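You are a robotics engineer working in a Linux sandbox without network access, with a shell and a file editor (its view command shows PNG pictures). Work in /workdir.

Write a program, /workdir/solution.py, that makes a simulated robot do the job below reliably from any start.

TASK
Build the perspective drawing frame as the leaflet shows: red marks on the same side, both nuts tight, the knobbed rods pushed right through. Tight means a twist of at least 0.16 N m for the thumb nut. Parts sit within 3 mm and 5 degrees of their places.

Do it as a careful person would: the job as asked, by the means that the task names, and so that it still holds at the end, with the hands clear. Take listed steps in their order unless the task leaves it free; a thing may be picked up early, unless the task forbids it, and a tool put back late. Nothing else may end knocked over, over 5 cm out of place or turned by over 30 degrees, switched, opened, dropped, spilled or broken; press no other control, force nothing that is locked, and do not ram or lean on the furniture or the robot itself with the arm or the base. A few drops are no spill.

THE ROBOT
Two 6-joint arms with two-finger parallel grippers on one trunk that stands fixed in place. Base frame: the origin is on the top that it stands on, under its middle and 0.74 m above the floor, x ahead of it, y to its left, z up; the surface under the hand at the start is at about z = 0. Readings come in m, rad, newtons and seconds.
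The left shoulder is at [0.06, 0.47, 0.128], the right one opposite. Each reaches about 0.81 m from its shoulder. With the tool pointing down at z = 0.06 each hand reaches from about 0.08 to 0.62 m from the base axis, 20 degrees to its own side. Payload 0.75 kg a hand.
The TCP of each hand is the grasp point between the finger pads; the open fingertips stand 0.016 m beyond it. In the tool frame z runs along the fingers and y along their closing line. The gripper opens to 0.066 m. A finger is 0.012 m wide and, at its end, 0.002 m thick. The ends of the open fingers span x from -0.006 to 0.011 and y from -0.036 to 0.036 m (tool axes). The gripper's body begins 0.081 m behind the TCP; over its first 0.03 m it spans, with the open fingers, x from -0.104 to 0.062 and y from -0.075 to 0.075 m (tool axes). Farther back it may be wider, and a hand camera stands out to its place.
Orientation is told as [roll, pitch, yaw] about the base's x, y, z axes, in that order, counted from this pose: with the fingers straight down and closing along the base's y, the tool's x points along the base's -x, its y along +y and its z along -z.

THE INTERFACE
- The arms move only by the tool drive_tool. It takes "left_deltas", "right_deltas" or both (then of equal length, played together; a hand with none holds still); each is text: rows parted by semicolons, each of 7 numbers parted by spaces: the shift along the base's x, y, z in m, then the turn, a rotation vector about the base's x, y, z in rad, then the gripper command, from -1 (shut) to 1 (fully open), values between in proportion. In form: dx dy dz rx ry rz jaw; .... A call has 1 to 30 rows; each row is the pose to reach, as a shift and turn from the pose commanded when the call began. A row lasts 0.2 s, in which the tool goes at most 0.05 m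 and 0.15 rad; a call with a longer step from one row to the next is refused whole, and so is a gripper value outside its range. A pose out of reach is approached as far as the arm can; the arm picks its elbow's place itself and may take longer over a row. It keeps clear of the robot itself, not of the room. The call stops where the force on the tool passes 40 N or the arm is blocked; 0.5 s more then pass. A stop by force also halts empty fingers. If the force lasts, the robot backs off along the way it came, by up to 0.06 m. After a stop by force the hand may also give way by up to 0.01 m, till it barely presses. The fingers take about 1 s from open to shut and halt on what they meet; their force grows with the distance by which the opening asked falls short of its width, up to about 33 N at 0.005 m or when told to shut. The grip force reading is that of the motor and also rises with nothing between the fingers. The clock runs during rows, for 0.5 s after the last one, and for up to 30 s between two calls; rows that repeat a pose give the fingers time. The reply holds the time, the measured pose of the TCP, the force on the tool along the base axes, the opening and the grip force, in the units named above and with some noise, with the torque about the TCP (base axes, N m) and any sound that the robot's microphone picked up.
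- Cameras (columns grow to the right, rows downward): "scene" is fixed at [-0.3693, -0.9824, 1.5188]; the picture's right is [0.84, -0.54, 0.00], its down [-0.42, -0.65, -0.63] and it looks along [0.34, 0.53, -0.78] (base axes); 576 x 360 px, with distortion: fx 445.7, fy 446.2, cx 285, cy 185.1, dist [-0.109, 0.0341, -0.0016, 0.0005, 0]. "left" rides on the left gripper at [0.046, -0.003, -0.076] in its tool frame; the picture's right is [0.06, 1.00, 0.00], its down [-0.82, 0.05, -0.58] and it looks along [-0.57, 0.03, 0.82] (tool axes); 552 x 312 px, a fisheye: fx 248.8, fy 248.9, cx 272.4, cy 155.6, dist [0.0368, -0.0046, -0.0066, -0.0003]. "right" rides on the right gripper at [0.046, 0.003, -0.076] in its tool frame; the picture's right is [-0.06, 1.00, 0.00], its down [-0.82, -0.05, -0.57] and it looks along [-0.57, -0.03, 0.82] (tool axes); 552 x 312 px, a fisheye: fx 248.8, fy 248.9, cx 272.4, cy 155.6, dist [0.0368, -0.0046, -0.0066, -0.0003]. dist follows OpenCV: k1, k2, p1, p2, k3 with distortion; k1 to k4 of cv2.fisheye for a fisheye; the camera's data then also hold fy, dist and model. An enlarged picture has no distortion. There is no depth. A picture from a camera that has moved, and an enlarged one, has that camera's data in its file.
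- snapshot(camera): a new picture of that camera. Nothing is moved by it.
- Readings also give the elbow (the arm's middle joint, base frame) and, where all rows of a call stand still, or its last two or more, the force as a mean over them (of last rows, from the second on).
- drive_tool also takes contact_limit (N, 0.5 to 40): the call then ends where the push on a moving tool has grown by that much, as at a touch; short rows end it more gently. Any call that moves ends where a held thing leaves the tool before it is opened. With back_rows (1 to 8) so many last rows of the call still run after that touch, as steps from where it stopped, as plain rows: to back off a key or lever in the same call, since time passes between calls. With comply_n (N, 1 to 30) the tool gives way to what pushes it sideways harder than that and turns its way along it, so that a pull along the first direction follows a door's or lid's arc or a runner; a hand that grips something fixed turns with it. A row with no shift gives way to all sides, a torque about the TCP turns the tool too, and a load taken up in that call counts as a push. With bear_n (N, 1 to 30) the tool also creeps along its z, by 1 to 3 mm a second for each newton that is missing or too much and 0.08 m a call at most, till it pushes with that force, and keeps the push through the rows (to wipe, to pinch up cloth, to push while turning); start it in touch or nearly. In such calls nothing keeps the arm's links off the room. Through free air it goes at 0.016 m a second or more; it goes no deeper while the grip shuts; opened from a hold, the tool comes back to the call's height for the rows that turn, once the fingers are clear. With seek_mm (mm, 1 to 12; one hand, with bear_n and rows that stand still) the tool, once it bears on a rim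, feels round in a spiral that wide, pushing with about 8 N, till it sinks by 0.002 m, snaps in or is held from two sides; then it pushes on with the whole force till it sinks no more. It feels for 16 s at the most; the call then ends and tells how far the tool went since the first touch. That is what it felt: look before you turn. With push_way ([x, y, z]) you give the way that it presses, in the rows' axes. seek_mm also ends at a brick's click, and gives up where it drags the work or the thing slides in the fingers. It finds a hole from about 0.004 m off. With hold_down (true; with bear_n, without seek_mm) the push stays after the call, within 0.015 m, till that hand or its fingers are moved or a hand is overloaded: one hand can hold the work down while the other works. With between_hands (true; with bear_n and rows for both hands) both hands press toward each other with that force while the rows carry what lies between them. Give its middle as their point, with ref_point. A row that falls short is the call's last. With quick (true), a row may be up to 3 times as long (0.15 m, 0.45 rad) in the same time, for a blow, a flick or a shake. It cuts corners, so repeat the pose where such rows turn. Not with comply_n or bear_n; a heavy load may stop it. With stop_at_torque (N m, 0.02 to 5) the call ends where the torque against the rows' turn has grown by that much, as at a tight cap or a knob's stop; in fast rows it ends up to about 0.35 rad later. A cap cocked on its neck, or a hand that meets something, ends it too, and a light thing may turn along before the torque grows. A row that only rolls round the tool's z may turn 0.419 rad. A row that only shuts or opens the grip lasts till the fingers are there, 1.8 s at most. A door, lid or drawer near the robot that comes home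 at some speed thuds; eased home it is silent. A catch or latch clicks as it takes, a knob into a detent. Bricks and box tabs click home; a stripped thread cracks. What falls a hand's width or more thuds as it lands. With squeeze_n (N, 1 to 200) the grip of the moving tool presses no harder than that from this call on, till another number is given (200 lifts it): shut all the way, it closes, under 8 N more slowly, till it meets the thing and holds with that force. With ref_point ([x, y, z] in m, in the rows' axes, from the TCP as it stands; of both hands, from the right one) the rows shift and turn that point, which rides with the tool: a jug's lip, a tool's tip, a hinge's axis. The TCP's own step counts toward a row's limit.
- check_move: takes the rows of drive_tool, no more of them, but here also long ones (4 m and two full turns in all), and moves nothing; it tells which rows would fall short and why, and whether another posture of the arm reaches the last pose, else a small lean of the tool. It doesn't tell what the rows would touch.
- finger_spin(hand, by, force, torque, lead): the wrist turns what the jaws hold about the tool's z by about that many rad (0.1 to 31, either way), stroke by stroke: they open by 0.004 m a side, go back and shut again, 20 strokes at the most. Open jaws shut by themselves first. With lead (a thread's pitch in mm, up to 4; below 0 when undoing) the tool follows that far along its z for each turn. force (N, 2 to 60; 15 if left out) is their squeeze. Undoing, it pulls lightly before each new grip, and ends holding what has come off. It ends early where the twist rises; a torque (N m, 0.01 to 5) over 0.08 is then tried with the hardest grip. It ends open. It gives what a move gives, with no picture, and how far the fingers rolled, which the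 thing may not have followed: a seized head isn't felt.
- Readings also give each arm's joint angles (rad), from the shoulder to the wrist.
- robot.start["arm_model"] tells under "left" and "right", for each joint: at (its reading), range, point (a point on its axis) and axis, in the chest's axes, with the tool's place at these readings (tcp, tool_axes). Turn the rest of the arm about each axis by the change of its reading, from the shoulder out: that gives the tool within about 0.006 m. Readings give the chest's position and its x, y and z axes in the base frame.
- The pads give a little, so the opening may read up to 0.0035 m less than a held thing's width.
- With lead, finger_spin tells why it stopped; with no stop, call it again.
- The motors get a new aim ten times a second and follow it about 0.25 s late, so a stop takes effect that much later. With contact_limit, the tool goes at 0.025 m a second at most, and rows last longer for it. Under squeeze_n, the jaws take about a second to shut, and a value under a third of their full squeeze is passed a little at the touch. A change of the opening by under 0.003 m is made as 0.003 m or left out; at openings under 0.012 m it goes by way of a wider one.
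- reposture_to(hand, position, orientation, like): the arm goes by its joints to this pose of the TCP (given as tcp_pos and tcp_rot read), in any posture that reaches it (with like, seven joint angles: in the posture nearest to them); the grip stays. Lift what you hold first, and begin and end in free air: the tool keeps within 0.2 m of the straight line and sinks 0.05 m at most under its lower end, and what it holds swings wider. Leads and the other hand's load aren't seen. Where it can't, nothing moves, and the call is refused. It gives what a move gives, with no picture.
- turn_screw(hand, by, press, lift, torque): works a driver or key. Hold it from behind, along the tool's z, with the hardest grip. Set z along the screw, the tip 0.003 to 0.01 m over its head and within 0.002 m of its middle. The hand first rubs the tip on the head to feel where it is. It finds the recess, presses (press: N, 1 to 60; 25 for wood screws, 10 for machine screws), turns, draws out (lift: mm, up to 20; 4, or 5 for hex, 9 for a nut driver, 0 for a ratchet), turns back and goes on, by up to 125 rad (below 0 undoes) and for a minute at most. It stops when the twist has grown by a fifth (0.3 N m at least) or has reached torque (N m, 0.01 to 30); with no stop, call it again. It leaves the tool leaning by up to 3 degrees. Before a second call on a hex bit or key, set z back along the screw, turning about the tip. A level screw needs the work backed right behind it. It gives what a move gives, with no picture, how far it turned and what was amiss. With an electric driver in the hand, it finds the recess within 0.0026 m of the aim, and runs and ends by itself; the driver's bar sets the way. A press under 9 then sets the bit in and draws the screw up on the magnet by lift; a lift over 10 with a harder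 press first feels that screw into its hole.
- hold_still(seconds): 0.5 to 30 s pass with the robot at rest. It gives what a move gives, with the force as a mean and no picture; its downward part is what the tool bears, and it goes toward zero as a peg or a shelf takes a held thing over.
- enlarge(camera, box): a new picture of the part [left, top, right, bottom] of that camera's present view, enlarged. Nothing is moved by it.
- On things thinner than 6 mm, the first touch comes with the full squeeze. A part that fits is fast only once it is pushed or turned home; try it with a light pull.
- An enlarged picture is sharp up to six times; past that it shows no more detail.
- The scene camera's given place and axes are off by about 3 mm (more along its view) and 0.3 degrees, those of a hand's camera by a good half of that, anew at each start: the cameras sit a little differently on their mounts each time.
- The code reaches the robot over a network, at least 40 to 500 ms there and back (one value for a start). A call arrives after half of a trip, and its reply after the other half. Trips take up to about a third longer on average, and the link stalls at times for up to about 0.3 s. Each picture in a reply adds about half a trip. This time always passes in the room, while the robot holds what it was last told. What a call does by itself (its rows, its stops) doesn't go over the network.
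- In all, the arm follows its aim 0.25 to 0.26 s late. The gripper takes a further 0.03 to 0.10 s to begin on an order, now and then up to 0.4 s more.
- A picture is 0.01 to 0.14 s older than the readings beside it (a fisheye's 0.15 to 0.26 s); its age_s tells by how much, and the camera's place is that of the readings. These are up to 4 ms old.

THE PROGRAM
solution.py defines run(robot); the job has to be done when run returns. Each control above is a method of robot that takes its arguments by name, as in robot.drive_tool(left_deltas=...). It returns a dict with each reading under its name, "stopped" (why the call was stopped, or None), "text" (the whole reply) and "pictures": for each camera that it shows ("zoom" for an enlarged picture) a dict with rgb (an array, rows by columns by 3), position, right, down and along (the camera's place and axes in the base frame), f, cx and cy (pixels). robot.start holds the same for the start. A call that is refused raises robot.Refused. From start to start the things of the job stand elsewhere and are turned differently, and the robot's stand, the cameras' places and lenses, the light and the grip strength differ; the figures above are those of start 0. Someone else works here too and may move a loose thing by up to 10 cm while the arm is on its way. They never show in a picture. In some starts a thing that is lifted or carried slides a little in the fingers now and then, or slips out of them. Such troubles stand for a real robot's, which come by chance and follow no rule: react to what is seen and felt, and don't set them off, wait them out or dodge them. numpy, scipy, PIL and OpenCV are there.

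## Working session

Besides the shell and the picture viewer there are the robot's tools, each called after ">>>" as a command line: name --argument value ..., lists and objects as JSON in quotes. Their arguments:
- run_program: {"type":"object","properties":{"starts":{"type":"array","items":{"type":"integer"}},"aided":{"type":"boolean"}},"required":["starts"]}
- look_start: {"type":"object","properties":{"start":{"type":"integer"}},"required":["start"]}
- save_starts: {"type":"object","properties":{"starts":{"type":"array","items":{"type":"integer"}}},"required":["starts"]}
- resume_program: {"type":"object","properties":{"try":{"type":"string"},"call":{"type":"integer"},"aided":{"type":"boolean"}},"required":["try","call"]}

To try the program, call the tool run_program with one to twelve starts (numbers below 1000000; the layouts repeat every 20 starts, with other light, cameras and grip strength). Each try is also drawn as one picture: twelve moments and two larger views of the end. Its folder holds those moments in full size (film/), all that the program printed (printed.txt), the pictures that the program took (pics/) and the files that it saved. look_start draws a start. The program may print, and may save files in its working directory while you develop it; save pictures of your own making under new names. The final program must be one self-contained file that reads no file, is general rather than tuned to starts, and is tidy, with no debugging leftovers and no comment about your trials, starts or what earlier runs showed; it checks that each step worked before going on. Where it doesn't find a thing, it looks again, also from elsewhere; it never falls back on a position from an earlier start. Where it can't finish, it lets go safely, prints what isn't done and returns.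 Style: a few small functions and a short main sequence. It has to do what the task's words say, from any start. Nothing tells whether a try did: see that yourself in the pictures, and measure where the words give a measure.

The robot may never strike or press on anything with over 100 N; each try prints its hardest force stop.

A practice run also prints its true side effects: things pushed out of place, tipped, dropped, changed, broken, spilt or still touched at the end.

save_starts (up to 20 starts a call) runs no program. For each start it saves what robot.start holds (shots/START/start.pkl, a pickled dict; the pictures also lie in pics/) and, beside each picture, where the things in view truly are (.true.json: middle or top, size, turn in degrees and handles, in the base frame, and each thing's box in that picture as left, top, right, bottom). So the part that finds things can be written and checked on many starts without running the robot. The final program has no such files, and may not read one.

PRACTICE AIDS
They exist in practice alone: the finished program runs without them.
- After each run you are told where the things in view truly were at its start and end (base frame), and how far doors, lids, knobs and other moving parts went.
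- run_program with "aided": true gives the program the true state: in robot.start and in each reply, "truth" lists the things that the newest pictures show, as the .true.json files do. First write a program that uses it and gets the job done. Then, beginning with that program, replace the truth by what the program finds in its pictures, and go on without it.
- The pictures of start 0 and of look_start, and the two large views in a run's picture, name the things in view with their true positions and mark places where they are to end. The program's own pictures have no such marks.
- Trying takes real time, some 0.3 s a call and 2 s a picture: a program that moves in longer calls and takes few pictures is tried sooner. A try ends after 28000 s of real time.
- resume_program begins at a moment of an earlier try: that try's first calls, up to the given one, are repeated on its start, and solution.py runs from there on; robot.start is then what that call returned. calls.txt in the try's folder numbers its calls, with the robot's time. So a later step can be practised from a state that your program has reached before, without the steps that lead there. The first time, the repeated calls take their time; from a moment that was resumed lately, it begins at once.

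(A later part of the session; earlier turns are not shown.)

View /workdir/v/a.png

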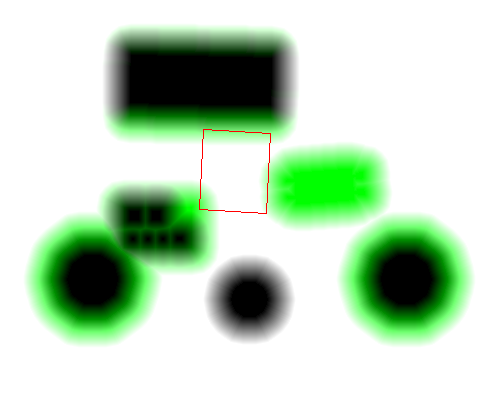

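```bash
cd /workdir; wc -l src/*.py dev/*.py | tail -50; cat src/a_geom.py src/b_kin.py src/c_shape.py
```

```text
    41 dev/explore.py
    30 dev/fr.py
    16 dev/fr2.py
    16 dev/fr3.py
    30 dev/fr4.py
    14 dev/j1.py
    29 dev/k1.py
    24 dev/k2.py
    16 dev/k3.py
    18 dev/lay.py
    41 dev/lib0.py
    23 dev/log.py
    57 dev/m1.py
    18 dev/m2.py
    21 dev/m3.py
    41 dev/m4.py
    35 dev/mock.py
    13 dev/mont.py
    16 dev/n1.py
    28 dev/p1.py
    14 dev/pl.py
    15 dev/pl2.py
    19 dev/q1.py
    12 dev/q2.py
    15 dev/q3.py
    33 dev/rec.py
     9 dev/rs.py
    20 dev/s1.py
    33 dev/sb.py
    18 dev/sb2.py
    12 dev/sb3.py
    14 dev/sheet.py
     4 dev/sv.py
     7 dev/t1.py
   108 dev/trace.py
    15 dev/tru.py
    16 dev/tru2.py
    14 dev/tw.py
    12 dev/util.py
     8 dev/v1.py
     3 dev/v2.py
    26 dev/views.py
    16 dev/x1.py
    39 dev/x2.py
    50 dev/x3.py
    37 dev/x4.py
    11 dev/x5.py
    21 dev/x6.py
    14 dev/x7.py
  3419 total
import collections
import functools
import itertools
import math

import cv2
import numpy as np
from scipy.linalg import block_diag
from scipy.spatial import ConvexHull
from scipy.spatial.transform import Rotation

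MM = 0.001
DEG = math.pi / 180
X, Y, Z = np.eye(3)


# ---------------------------------------------------------------- geometry

def unit(v):
    v = np.asarray(v, float)
    return v / (np.linalg.norm(v, axis=-1, keepdims=True) + 1e-12)


def norm(v):
    return float(np.linalg.norm(v))


def rot(v):
    return cv2.Rodrigues(np.asarray(v, float))[0]


def rotvec(R):
    return Rotation.from_matrix(R).as_rotvec()


def pose(R=None, p=(0, 0, 0)):
    T = np.eye(4)
    if R is not None:
        T[:3, :3] = R
    T[:3, 3] = p
    return T


def shift(p):
    return pose(None, p)


def turn(v):
    return pose(rot(v))


def twist(d):
    return pose(rot(d[3:]), d[:3])


def inv(T):
    return pose(T[:3, :3].T, -T[:3, :3].T @ T[:3, 3])


def apply(T, P):
    return np.asarray(P, float) @ T[:3, :3].T + T[:3, 3]


def wrap(a):
    return (a + math.pi) % (2 * math.pi) - math.pi


def yaw_of(T):
    return math.atan2(T[1, 0], T[0, 0])


def flat(x, y, yaw, z=0.0):
    return pose(rot(Z * yaw), (x, y, z))


def angle(a, b):
    return math.atan2(norm(np.cross(a, b)), float(np.dot(a, b)))


def swing(a, b):
    """The shortest turn that takes direction a to direction b."""
    return rot(unit(np.cross(a, b)) * angle(a, b))


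def gap(A, B):
    """Shift and rotation vector, in base axes, that take pose A to pose B."""
    return np.r_[B[:3, 3] - A[:3, 3], rotvec(B[:3, :3] @ A[:3, :3].T)]


def moved(A, d):
    return pose(rot(d[3:]) @ A[:3, :3], A[:3, 3] + d[:3])


# ---------------------------------------------------------------- the arms' geometry

DOWN = np.diag([-1.0, 1.0, -1.0])
SIDE = {"left": -1, "right": 1}
UPPER_ARM, ELBOW_BEND, FOREARM, HAND_LENGTH = 0.30594, 0.19740, 0.300, 0.1997
JOINT_LOW = np.array([-1.2, -1.4, 0.4, -2.6, 0.1, -3.054])
JOINT_HIGH = np.array([2.2, 1.222, 2.9, 2.6, 2.199, 3.054])
LENS = np.array([0.046, 0.0, -0.076])


def shoulder(side):
    return np.array([0.06, -0.47 * SIDE[side], 0.128])


def arm_frames(side, q):
    """Tool pose, and a point and the axis of each joint, for six joint angles."""
    s = SIDE[side]
    R1 = rot(Z * s * q[0])
    elbow = shoulder(side) + R1 @ rot(Y * (q[1] + ELBOW_BEND)) @ Z * UPPER_ARM
    R3 = R1 @ rot(Y * (q[1] + q[2]))
    wrist = elbow + R3[:, 2] * FOREARM
    R4 = R3 @ rot(Z * s * q[3])
    R6 = R4 @ rot(Y * q[4]) @ rot(Z * s * q[5])
    points = np.array([shoulder(side), shoulder(side), elbow, wrist, wrist, wrist])
    axes = np.array([Z * s, R1[:, 1], R1[:, 1], R3[:, 2] * s, R4[:, 1], R6[:, 2] * s])
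    return pose(R6, wrist + R6[:, 2] * HAND_LENGTH), points, axes


def jacobian(side, q):
    T, points, axes = arm_frames(side, q)
    return np.vstack([np.cross(axes, T[:3, 3] - points).T, axes.T])


def joint_angles(side, T):
    """Joint angles (..., 6) for tool poses (..., 4, 4), with the wrist bent downward; NaN out of reach."""
    s = SIDE[side]
    w = T[..., :3, 3] - T[..., :3, 2] * HAND_LENGTH - shoulder(side)
    heading, far = np.arctan2(w[..., 1], w[..., 0]), np.linalg.norm(w, axis=-1)
    with np.errstate(invalid="ignore"):
        lift = np.arccos((UPPER_ARM ** 2 + far ** 2 - FOREARM ** 2) / (2 * UPPER_ARM * far))
        fold = np.arccos((far ** 2 - UPPER_ARM ** 2 - FOREARM ** 2) / (2 * UPPER_ARM * FOREARM))
    upper = np.arccos(w[..., 2] / far) - lift
    ch, sh, cf, sf = np.cos(heading), np.sin(heading), np.cos(upper + fold), np.sin(upper + fold)
    back = np.stack([ch * cf, sh * cf, -sf, -sh, ch, 0 * ch, ch * sf, sh * sf, cf], -1)
    M = back.reshape(*ch.shape, 3, 3) @ T[..., :3, :3]
    roll, spin = np.arctan2(M[..., 1, 2], M[..., 0, 2]), np.arctan2(M[..., 2, 1], -M[..., 2, 0])
    pitch = np.arccos(np.clip(M[..., 2, 2], -1, 1))
    return np.stack([s * heading, upper - ELBOW_BEND, fold + ELBOW_BEND, s * roll, pitch, s * spin], -1)


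def leeway(q):
    """How far each joint is from its limits, and the wrist from standing right over the shoulder."""
    out = UPPER_ARM * np.sin(q[..., 1:2] + ELBOW_BEND) + FOREARM * np.sin(q[..., 1:2] + q[..., 2:3])
    return np.nan_to_num(np.concatenate([np.minimum(q - JOINT_LOW, JOINT_HIGH - q), 5 * (out - 0.06)], -1), nan=-1)


def within_limits(q, margin):
    return leeway(q).min(-1) > margin


def read_pose(reply, side):
    return pose(Rotation.from_euler("xyz", reply[side + "_tcp_rot"]).as_matrix() @ DOWN, reply[side + "_tcp_pos"])


def read_joints(reply, side):
    """The six joint readings, refined by the reading of the tool's pose."""
    q = np.delete(np.array(reply[side + "_joint angles"], float), 2)
    trust = np.array([4, 4, 4, 0.4, 0.4, 0.4])
    J = jacobian(side, q) * trust[:, None]
    return q + np.linalg.solve(J.T @ J + np.eye(6), J.T @ (trust * gap(arm_frames(side, q)[0], read_pose(reply, side))))


# ---------------------------------------------------------------- shapes

class Shape:
    """Edges and solids of a rigid part, built from measures in millimetres."""

    def __init__(self):
        self.lines, self.tubes, self.solids, self.corners, self.skin = [], [], [], [], np.zeros((0, 3))

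    def solid(self, points):
        points = np.array(points, float) * MM
        hull = ConvexHull(points)
        self.corners.append(points)
        self.solids.append(np.unique(hull.equations.round(7), axis=0))
        ribs = points[np.unique(np.sort(hull.simplices[:, [0, 1, 1, 2, 2, 0]].reshape(-1, 2)), axis=0)]
        skin = np.vstack([points] + [np.linspace(a, b, int(norm(b - a) / 0.006) + 2) for a, b in ribs])
        self.skin = np.vstack([self.skin, skin[np.unique(np.round(skin / 0.004), axis=0, return_index=True)[1]]])
        return self

    def add(self, other, T):
        """Take in another shape that stands at this pose."""
        R = T[:3, :3]
        self.lines += [np.r_[apply(T, l[:6].reshape(2, 3)).ravel(), (l[6:].reshape(3, 3) @ R.T).ravel()] for l in other.lines]
        self.tubes += [np.r_[apply(T, t[:6].reshape(2, 3)).ravel(), t[6:]] for t in other.tubes]
        self.corners += [apply(T, points) for points in other.corners]
        self.solids += [planes @ inv(T) for planes in other.solids]
        self.skin = np.vstack([self.skin, apply(T, other.skin)])
        return self

    def line(self, a, b, face, other=None, dark=(0, 0, 0)):
        """An edge between two faces; dark points to the side of a hole."""
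        other = face if other is None else other
        self.lines.append(np.r_[np.multiply(a, MM), np.multiply(b, MM), face, other, dark])
        return self

    def block(self, lo, hi):
        return self.solid(list(itertools.product(*zip(lo, hi))))

    def box(self, lo, hi, skip=lambda mid: False):
        self.block(lo, hi)
        for k, (s, t) in itertools.product(range(3), itertools.product((0, 1), repeat=2)):
            i, j = (k + 1) % 3, (k + 2) % 3
            a, b = np.array(lo, float), np.array(hi, float)
            a[i] = b[i] = (lo, hi)[s][i]
            a[j] = b[j] = (lo, hi)[t][j]
            if not skip((a + b) / 2):
                self.line(a, b, np.eye(3)[i] * (2 * s - 1), np.eye(3)[j] * (2 * t - 1))
        return self

    def outline(self, points, face, hole=False, walls=False):
        points = np.array(points, float)
        mid = points.mean(0)
        for a, b in zip(points, np.roll(points, -1, 0)):
            inward = unit(np.cross(face, b - a))
            inward *= np.sign(inward @ (mid - a))
            self.line(a, b, face, -inward if walls else None, inward * hole)
        return self

    def slot(self, x, y, z, wide, deep):
        corners = [(x + i * wide / 2, y + j * deep / 2, z) for i, j in ((-1, -1), (1, -1), (1, 1), (-1, 1))]
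        return self.outline(corners, Z, hole=True)

    def ring(self, mid, face, radius, hole=False, walls=False):
        return self.outline(circle(mid, face, radius, 16, 1.013), face, hole, walls)

    def tube(self, a, b, ra, rb=None):
        rb = ra if rb is None else rb
        axis = unit(np.subtract(b, a))
        self.tubes.append(np.r_[a, b, ra, rb] * MM)
        return self.solid(np.vstack([circle(a, axis, ra, 10), circle(b, axis, rb, 10)]))

    def edges(self, eye):
        """The lines that face a camera at eye, with the outlines of round bodies."""
        found = list(self.lines)
        for tube in self.tubes:
            a, b, ra, rb = tube[:3], tube[3:6], tube[6], tube[7]
            axis = unit(b - a)
            off = eye - a - axis * ((eye - a) @ axis)
            c = (ra + (rb - ra) * ((eye - a) @ axis) / norm(b - a)) / max(norm(off), 1e-6)
            if abs(c) < 0.8:
                for side in (-1, 1):
                    n = unit(off) * c + side * math.sqrt(1 - c * c) * unit(np.cross(axis, off))
                    look = unit(eye - a)
                    found.append(np.r_[a + n * ra, b + n * rb, look, look, 0, 0, 0])
        found = np.array(found).reshape(-1, 15)
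        look = unit(eye - (found[:, :3] + found[:, 3:6]) / 2)
        facing = np.maximum((found[:, 6:9] * look).sum(1), (found[:, 9:12] * look).sum(1))
        return found[facing > 0.12]

    def hides(self, eye, points, margin):
        """Which of the points lie behind this shape, seen from eye."""
        hidden = np.zeros(len(points), bool)
        rays = points - eye
        for planes in self.solids:
            start = planes[:, :3] @ eye + planes[:, 3] - margin
            if start.max() < 0:
                continue
            rate = rays @ planes[:, :3].T
            rate[np.abs(rate) < 1e-12] = 1e-12
            t = -start / rate
            enter = np.where(rate < 0, t, 0).max(1)
            leave = np.where(rate > 0, t, 1).min(1)
            hidden |= np.maximum(enter, 0) < np.minimum(leave, 1)
        return hidden

    def bounds(self):
        return np.array([[f(points, 0) for points in self.corners] for f in (np.min, np.max)])

    def distance(self, points, cap):
        """About how far the nearest of the points is from the solids, up to cap; below zero inside."""
        lo, hi = self.bounds[0] - cap, self.bounds[1] + cap
        points = points[((points > lo.min(0)) & (points < hi.max(0))).all(1)]
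        if len(points):
            for k in np.flatnonzero(((lo < points.max(0)) & (hi > points.min(0))).all(1)):
                cap = min(cap, (self.solids[k][:, :3] @ points.T + self.solids[k][:, 3:]).max(0).min())
        return cap

    def apart(self, other, T, cap):
        """About how far this shape is from another that stands at this pose."""
        return other.distance(apply(inv(T), self.skin), self.distance(apply(T, other.skin), cap))


def circle(mid, axis, radius, count, grow=1.0):
    u = unit(np.cross(axis, X if abs(axis[0]) < 0.9 else Y))
    v = np.cross(axis, u)
    t = np.arange(count)[:, None] * 2 * math.pi / count
    return np.asarray(mid, float) + radius * grow * (np.cos(t) * u + np.sin(t) * v)


class Body:
    """Something with a pose, in the world or riding on a parent."""

    jitter = np.zeros((6, 6))

    def __init__(self, name, shape=None, T=None, parent=None):
        self.name, self.shape, self.parent = name, shape, parent
        self.T = np.eye(4) if T is None else T

    @property
    def world(self):
        return self.T if self.parent is None else self.parent.world @ self.T

    def chain(self):
        return [self] + (self.parent.chain() if self.parent else [])

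    def attach(self, parent):
        self.T = self.world if parent is None else inv(parent.world) @ self.world
        self.parent = parent

    def rates(self):
        return np.eye(6)

    def correct(self, change):
        self.T = self.T @ twist(change)
```

```bash
cd /workdir; cat src/d_parts.py src/f_arm.py
```

```text
# ---------------------------------------------------------------- the parts (millimetres)

def board_shape():
    shape = Shape().box((-120, -100, 8), (120, 100, 25), lambda m: m[1] == 100 and m[2] > 20 or (m[2], m[1]) == (25, 0))
    shape.box((-120, 40, 25), (120, 100, 37), lambda m: m[2] == 25 and m[1] != 40)
    for s in (-1, 1):
        shape.line((120 * s, -100, 25), (120 * s, 40, 25), Z, X * s).slot(91 * s, 65, 37, 14, 18)
    for x in (-40, 0, 40):
        shape.ring((x, 75, 37), Z, 4.2, hole=True)
    return shape.slot(0, -75, 25, 14.4, 10.4)


def stand_shape():
    return Shape().box((-100, -60, 0), (100, 60, 30), lambda m: m[2] == 0).slot(60, 35, 30, 14.4, 10.4)


def rest_shape():
    shape = Shape().box((-85, -45, 0), (85, 45, 5), lambda m: m[2] < 5)
    for s in (-1, 1):
        shape.box((75 * s - 5, -45, 5), (75 * s + 5, 45, 23.5), lambda m: m[2] == 5)
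    return shape


def upright_shape():
    shape = Shape().box((-11, -13, 0), (11, 13, 120)).box((-6.6, -8.6, -24), (6.6, 8.6, 0), lambda m: m[2] == 0)
    for s, z in itertools.product((-1, 1), (40, 80)):
        shape.ring((11 * s, 0, z), X * s, 6)
    return shape.tube((0, 0, 120), (0, 0, 143), 3).ring((0, 0, 144.5), Z, 2.6)


def pointed_shape(length):
    shape = Shape().tube((0, 0, 5), (0, 0, length), 2.5).tube((0, 0, 0), (0, 0, 5), 1.1, 2.5)
    return shape.ring((0, 0, 0), -Z, 1.1, walls=True).ring((0, 0, 5), -Z, 2.5, walls=True)


def rod_shape():
    return pointed_shape(153).tube((0, 0, 153), (0, 0, 158), 2.5, 1.1).ring((0, 0, 158), Z, 1.1, walls=True)


def rail_shape():
    shape = Shape().box((-108, -17, 0), (108, 17, 16))
    for x, y, r in ((-91, -4, 3.3), (91, -4, 3.3), (-40, 6, 2.8), (0, 6, 2.8), (40, 6, 2.8)):
        shape.ring((x, y, 16), Z, r, hole=True)
    return shape.outline([(-30, -17, 16), (30, -17, 16), (30, -9, 16), (-30, -9, 16)], Z)


def nut_shape():
    shape = Shape().tube((0, 0, 8.5), (0, 0, 16.5), 11.7).tube((0, 0, 0), (0, 0, 8.5), 7)
    shape.solid(np.vstack([circle((0, 0, 17), Z, 11, 12), [(0, 0, 10)]]))
    return shape.ring((0, 0, 17), Z, 11.25).ring((0, 0, 17), Z, 3.12, hole=True).ring((0, 0, 8.5), -Z, 11.7, walls=True)


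def knobbed_shape():
    shape = pointed_shape(212).tube((0, 0, 212), (0, 0, 230), 7.5)
    return shape.ring((0, 0, 212), -Z, 7.5, walls=True).ring((0, 0, 230), Z, 7.5, walls=True)


def post_shape():
    shape = Shape().box((-11, -8, 0), (11, 8, 47)).box((-6.9, -4.9, -14), (6.9, 4.9, 0), lambda m: m[2] == 0)
    return shape.slot(0, 0, 47, 12.6, 5.8)


def peep_shape():
    shape = Shape().box((-6, -2.5, 0), (6, 2.5, 24), lambda m: m[2] == 24)
    shape.solid(np.vstack([circle((0, y, 40), Y, 18, 16) for y in (-2.5, 2.5)]))
    for s in (-1, 1):
        shape.ring((0, 2.5 * s, 40), Y * s, 18, walls=True)
    return shape


def leaflet_shape():
    corners = [(x, y, z) for x in (-210, 210) for y, z in ((-96, 0), (46, 265), (96, 0))]
    return Shape().solid(corners).outline([corners[k] for k in (0, 1, 4, 3)], unit((0, -265, 142)), hole=-1)


def robot_shape():
    shape = Shape().tube((0, 0, 0), (0, 0, 80), 53).tube((0, 0, 80), (0, 0, 135), 36).tube((0, 0, 135), (0, 0, 600), 22)
    for side in SIDE:
        foot = shoulder(side) / MM * (1, 1, 0)
        shape.tube(foot, foot + Z * 25, 125).tube(foot, foot + Z * 160, 75)
    return shape


@functools.cache
def hand_shape(opening_mm):
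    """The gripper's body, camera and fingers, with the fingertips' outlines as the camera sees them."""
    shape = Shape().block((-34, -75, -114), (36, 75, -81)).block((-104, -28, -155), (0, 28, -90))
    shape.block((25, -24, -105), (64, 24, -62)).block((-42, -42, -225), (42, 42, -110))
    rings = ((16.1, -1.1, 8.9, -0.1, 1.5), (-25, -16, 16.8, 4, 20.3), (-81, -30, 26, 9, 42))
    for s in (-1, 1):
        tip, mid, root = ([(x, s * (opening_mm / 2 + y), z) for x in (x0, x1) for y in (y0, y1)] for z, x0, x1, y0, y1 in rings)
        shape.solid(tip + mid).solid(mid + root)
        shape.line(tip[2], tip[0], -Z, dark=Y * s).line(tip[0], mid[0], -Z, dark=Y * s).line(tip[3], mid[3], -Z, dark=-X)
    return shape


Hold = collections.namedtuple("Hold", "pose width cost")
Kind = collections.namedtuple("Kind", "shape twins rests holds")


def at(x, y, z):
    return shift(np.array([x, y, z]) * MM)


def spins(count):
    return [turn(Z * k * 2 * math.pi / count) for k in range(count)]


def lying(height, spin=0):
    return at(0, 0, height) @ turn(Y * 90 * DEG) @ turn(Z * spin * DEG)


def holds(places, widths, tilts, pad=np.eye(4)):
    """Ways to grip a part from above at a point of the pads. The widths go evenly round it; a tilt brings the camera nearer to its foot."""
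    return [Hold(at(*place) @ spin @ turn(-Y * tilt * DEG) @ pose(DOWN) @ inv(pad), width * MM, cost + tilt_cost)
            for place, cost in places.items() for spin, width in zip(spins(len(widths)), widths) if width
            for tilt, tilt_cost in tilts.items()]


TILTS = {0: 0, 8: 0.1, 16: 0.5, 24: 1.5, 32: 3, -8: 1, 45: 5, 60: 7, -60: 8}
KINDS = {
    "board": Kind(board_shape(), spins(1), [np.eye(4)], []),
    "leaflet": Kind(leaflet_shape(), spins(1), [np.eye(4)], []),
    "stand": Kind(stand_shape(), spins(1), [np.eye(4)], []),
    "rest": Kind(rest_shape(), spins(1), [np.eye(4)], []),
    "upright": Kind(upright_shape(), spins(2), [lying(11), lying(13, 90)],
                    holds({(0, 0, 97): 0, (0, 0, 70): 0.5}, [26, 22] * 2, TILTS)),
    "rod": Kind(rod_shape(), spins(16), [lying(2.5)], holds({(0, 0, 135): 0, (0, 0, 110): 0.5}, [5] * 16, TILTS)),
    "rail": Kind(rail_shape(), spins(1), [np.eye(4)],
                 holds({(x, 0, 21): abs(x) / 20 for x in range(-60, 61, 20)}, [34, 0] * 2, {0: 0, 12: 0.5, -12: 0.5, 24: 1.5, -24: 1.5})),
    "nut": Kind(nut_shape(), spins(16), [np.eye(4)], holds({(0, 0, 22): 0}, [24] * 16, {0: 0, 15: 1, 30: 2})),
    "knobbed rod": Kind(knobbed_shape(), spins(4), [lying(5)],
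                        holds({(0, 0, 222.5): 0}, [15] * 4, {-38: 0.5, -45: 0, -53: 0.3, -60: 1}, at(3.5, 0, 10))
                        + holds({(0, 0, 150): 0, (0, 0, 180): 0}, [5] * 4, {-70: 0, -80: 0.5, -90: 1}, at(3, 0, 8))),
    "post": Kind(post_shape(), spins(2), [at(0, 0, 14), lying(11), lying(8, 90)],
                 holds({(0, 0, 33): 0}, [16, 22] * 2, TILTS, at(2, 0, 7))),
    "peep sight": Kind(peep_shape(), spins(2), [lying(2.5, 90)], holds({(0, 0, 50): 0}, [5, 0] * 2, {**TILTS, 0: 1.5, 8: 1})
                       + holds({(0, 0, 46): 4}, [0, 36] * 2, TILTS)),
}
STOCK = {
    "stand": [("upright", at(x, 35, 30)) for x in (-70, -5)] + [("rod", at(x, -35, 6)) for x in (-75, -30, 15)]
    + [("peep sight", at(65, -35, 14))],
    "rest": [("knobbed rod", at(-112, y, 0) @ lying(20.5)) for y in (-25, 25)],
}


# ---------------------------------------------------------------- one arm

OPEN = 0.066
RUN_UP = 0.014
DROOP = np.array([0, 42, 30, 100, 100, 0]) * 1e-3
STIFFNESS = np.array([82.0, 205.0, 236.0, 54.0, 68.0, 23.0])


class Trouble(Exception):
    """A step did not work out."""


def levers(side, q):
    """The lever that the hand's weight has about each joint."""
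    T, points, axes = arm_frames(side, q)
    return (np.cross(apply(T, -0.1 * Z) - points, -Z) * axes).sum(1)


def dead_band(side, q):
    """How far friction makes each joint trail its command."""
    return np.array([5, max(30 * abs(levers(side, q)[1]) - 2.5, 4), 7, 1.5, 1.5, 4]) * 1e-3


class Hand(Body):
    """The true pose of a hand, from its joint readings and from what these are off by."""

    jitter = spread(0.15, 0.03)

    def __init__(self, side):
        super().__init__(side + " hand")
        self.side, self.error, self.q = side, np.zeros(10), np.zeros(6)

    def error_basis(self, q):
        """Joint errors for each unknown: six offsets, and sag in step with the hand's weight."""
        load = levers(self.side, q) / (1, 0.4, 0.3, 0.1, 0.1, 1)
        return np.hstack([np.eye(6), np.diag(load)[:, 1:5]])

    def read(self, q):
        self.q, self.true_q = q, q + self.error_basis(q) @ self.error
        self.T = arm_frames(self.side, self.true_q)[0]

    def reading_for(self, true_q):
        return true_q - self.error_basis(true_q) @ self.error

    def rates(self):
        R = self.T[:3, :3]
        return block_diag(R.T, R.T) @ jacobian(self.side, self.true_q) @ self.error_basis(self.q)

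    def correct(self, change):
        self.error = self.error + change
        self.read(self.q)


class Arm:
    """Drives one arm, allowing for the friction and softness of its joints."""

    def __init__(self, robot, side, belief):
        self.robot, self.side, self.belief = robot, side, belief
        self.hand, self.sag, self.sag_doubt = Hand(side), np.zeros(6), 1.0
        mount = inv(read_pose(robot.start, side)) @ camera_pose(robot.start["pictures"][side])
        self.camera = Body("camera", T=mount, parent=self.hand)
        belief.reset(self.hand, np.diag(np.array([1.5, 1.5, 1.5, 2, 2, 2, 0.8, 0.8, 0.8, 0.8]) * DEG) ** 2)
        belief.reset(self.camera, spread(2, 0.2))
        self.jaw, self.held = OPEN, None
        self.hand.read(read_joints(robot.start, side))
        self.update(robot.start)
        self.resume()
        self.aim[:3, :3] = DOWN if self.aim[:3, :3].ravel() @ DOWN.ravel() > 2.99 else self.aim[:3, :3]

    def update(self, reply):
        self.reply, self.opening = reply, reply[self.side + "_opening"]
        self.force = np.array(reply[self.side + "_force"], float)
        q = read_joints(reply, self.side)
        travel = norm(q - self.hand.q)
        self.belief.loosen(self.hand, np.diag([1] * 6 + [0] * 4) * (0.12 * DEG) ** 2 * (travel + 0.01))
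        self.sag_doubt += 10 * travel
        self.hand.read(q)
        self.hand.shape = hand_shape(round(self.opening / MM * 2) / 2)

    @property
    def holding(self):
        return self.held is not None and self.opening > 0.0015

    def joints_for(self, T):
        """Joint angles for a pose; at a joint's limit, the hand stays up to six degrees nearer to its present turn."""
        back = unit(gap(T, self.hand.T)[3:]) * DEG
        for degrees in range(7):
            q = joint_angles(self.side, moved(T, np.r_[0, 0, 0, back * degrees]))
            if within_limits(q, 0.02):
                return q
        raise Trouble(f"a pose is out of the {self.side} arm's reach")

    def play(self, rows, **options):
        text = "; ".join(" ".join(f"{v:.5f}" for v in (*row, self.jaw / OPEN * 2 - 1)) for row in rows)
        self.update(self.robot.drive_tool(**{self.side + "_deltas": text}, **options))
        self.aim = moved(self.aim, rows[-1])
        if self.reply["stopped"]:
            self.resume()
        return self.reply["stopped"]

    def send(self, poses, **options):
        """Play commanded poses, in as many calls as they need. Returns why it stopped, if it did."""
        rows, last = [], self.aim
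        for T in poses:
            d = gap(last, T)
            count = int(max(norm(d[:3]) / 0.045, norm(d[3:]) / 0.14)) + 1
            rows += [moved(last, d * (k + 1) / count) for k in range(count)]
            last = T
        for first in range(0, len(rows), 30):
            if self.play([gap(self.aim, T) for T in rows[first:first + 30]], **options):
                break
        return self.reply["stopped"]

    def roll(self, by, step=0.4, **options):
        """Turn the hand about its own z. Returns why it stopped, if it did."""
        angles = np.r_[np.linspace(0, by, int(abs(by) / step) + 2)[1:], by]
        return self.play([np.r_[0, 0, 0, self.aim[:3, 2] * a] for a in angles], **options)

    @property
    def rolled(self):
        return SIDE[self.side] * self.hand.q[5]

    @property
    def twist(self):
        """The torque with which the hand turns about its z, the wrist's friction included."""
        return -float(self.hand.T[:3, 2] @ self.reply[self.side + "_torque"])

    def droop(self, q):
        return DROOP * levers(self.side, q) + self.sag

    def resume(self):
        """Take up the commanded pose anew, after the robot has chosen it by itself."""
        self.aim = arm_frames(self.side, self.hand.q - self.droop(self.hand.q))[0]

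    def follow(self, joints, push=None):
        """Go through true joint angles, leading each joint by its dead band and by its share of a push.
        Without a push, the hand is taken to be free, and what it misses its goal by is allowed for from then on."""
        last, run, poses = self.hand.q.copy(), np.zeros(6), []
        band = dead_band(self.side, last)
        rest = 0.5 * np.clip(joint_angles(self.side, self.aim) + self.droop(last) - last, -band, band)
        for q, wrench in zip(map(self.hand.reading_for, joints), np.broadcast_to(0.0 if push is None else push, (len(joints), 6))):
            step = (q - last) * (np.abs(q - last) > 1e-3)
            run, last = np.where(step * run < 0, step, run + step), last + step
            lead = np.where(run, np.sign(run) * dead_band(self.side, q), rest) + jacobian(self.side, q).T @ wrench / STIFFNESS
            poses.append(arm_frames(self.side, q + lead - self.droop(q))[0])
        stopped = self.send(poses + poses[-1:])
        if push is None and not stopped:
            gain = self.sag_doubt / (self.sag_doubt + 1)
            self.sag = self.sag + gain * (np.abs(run) > 0.7 * RUN_UP) * np.clip(self.hand.q - q, -0.02, 0.02)
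            self.sag_doubt = gain + 0.2
        return stopped

    def line(self, start, end, step):
        """Joint angles along a straight way that ends gently."""
        d = gap(start, end)
        count = int(max(norm(d[:3]) / step, norm(d[3:]) / (4 * step))) + 1
        return [self.joints_for(moved(start, d * k / count)) for k in (*range(1, count), count - 0.3, count)]

    def go(self, joints, push=None):
        """A move that has to go through."""
        stopped = self.follow(joints, push)
        if stopped:
            raise Trouble(f"the {self.side} arm was stopped: {stopped}")

    def glide(self, T, step=0.008, push=None):
        self.go(self.line(self.hand.T, T, step), push)

    def run_up(self, T, back):
        """Joint angles that lead to a pose from a shift farther back, such that no joint has to start from rest at the end."""
        goal = self.joints_for(T)
        run = goal - self.joints_for(shift(back) @ T)
        run = np.where(run > -1e-3, np.maximum(run, RUN_UP), np.minimum(run, -RUN_UP))
        return self.line(self.hand.T, shift(back) @ T, 0.01) + [goal - run * share for share in (1, 1, 0.65, 0.3, 0.1, 0)]

    def settle(self, T, back, tip=(0, 0, 0)):
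        """Come to a pose from farther back, and again till the tip (in the hand's axes) is close to its line."""
        for _ in range(3):
            self.go(self.run_up(T, back))
            if norm(np.cross(apply(T, tip) - apply(self.hand.T, tip), unit(back))) < 1.6 * MM:
                break

    def thrust(self, T, back, end, step, push=np.zeros(6)):
        """Come to a pose from farther back, and go on to the end pose without a halt."""
        self.go(self.run_up(T, back) + self.line(T, end, step), push)

    def rise(self, height):
        """Go up to this height, drawing in toward the shoulder as far as the reach asks."""
        up = shift(Z * max(height - self.hand.T[2, 3], 0)) @ self.hand.T
        inward = (shoulder(self.side) - up[:3, 3]) * (1, 1, 0)
        poses = [shift(inward * share) @ up for share in np.arange(0, 0.5, 0.05)]
        self.glide(next((T for T in poses if within_limits(joint_angles(self.side, T), 0.1)), self.hand.T), 0.02)

    def relax(self):
        """Stop pressing on whatever the hand touches."""
        self.follow([self.hand.true_q], np.zeros(6))

    def grip(self, width, **options):
        self.jaw = float(np.clip(width, 0, OPEN))
        self.send([self.aim], **options)

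    def picture(self, point, half_angle):
        """An enlarged picture from the hand's camera toward a point."""
        ray = unit(apply(inv(self.camera.world), point))
        lens = self.robot.start["pictures"][self.side]
        height, width = lens["rgb"].shape[:2]
        u, v = unit(ray[:2]) * angle(ray, Z) * lens["f"] + (lens["cx"], lens["cy"])
        half = half_angle * lens["f"]
        u, v = np.clip(u, half, width - half), np.clip(v, 4, height - 4)
        tall = min(half, v, height - v)
        box = [int(round(k)) for k in (u - half, v - tall, u + half, v + tall)]
        return View(self.robot.enlarge(camera=self.side, box=box)["pictures"]["zoom"], self.camera)
```

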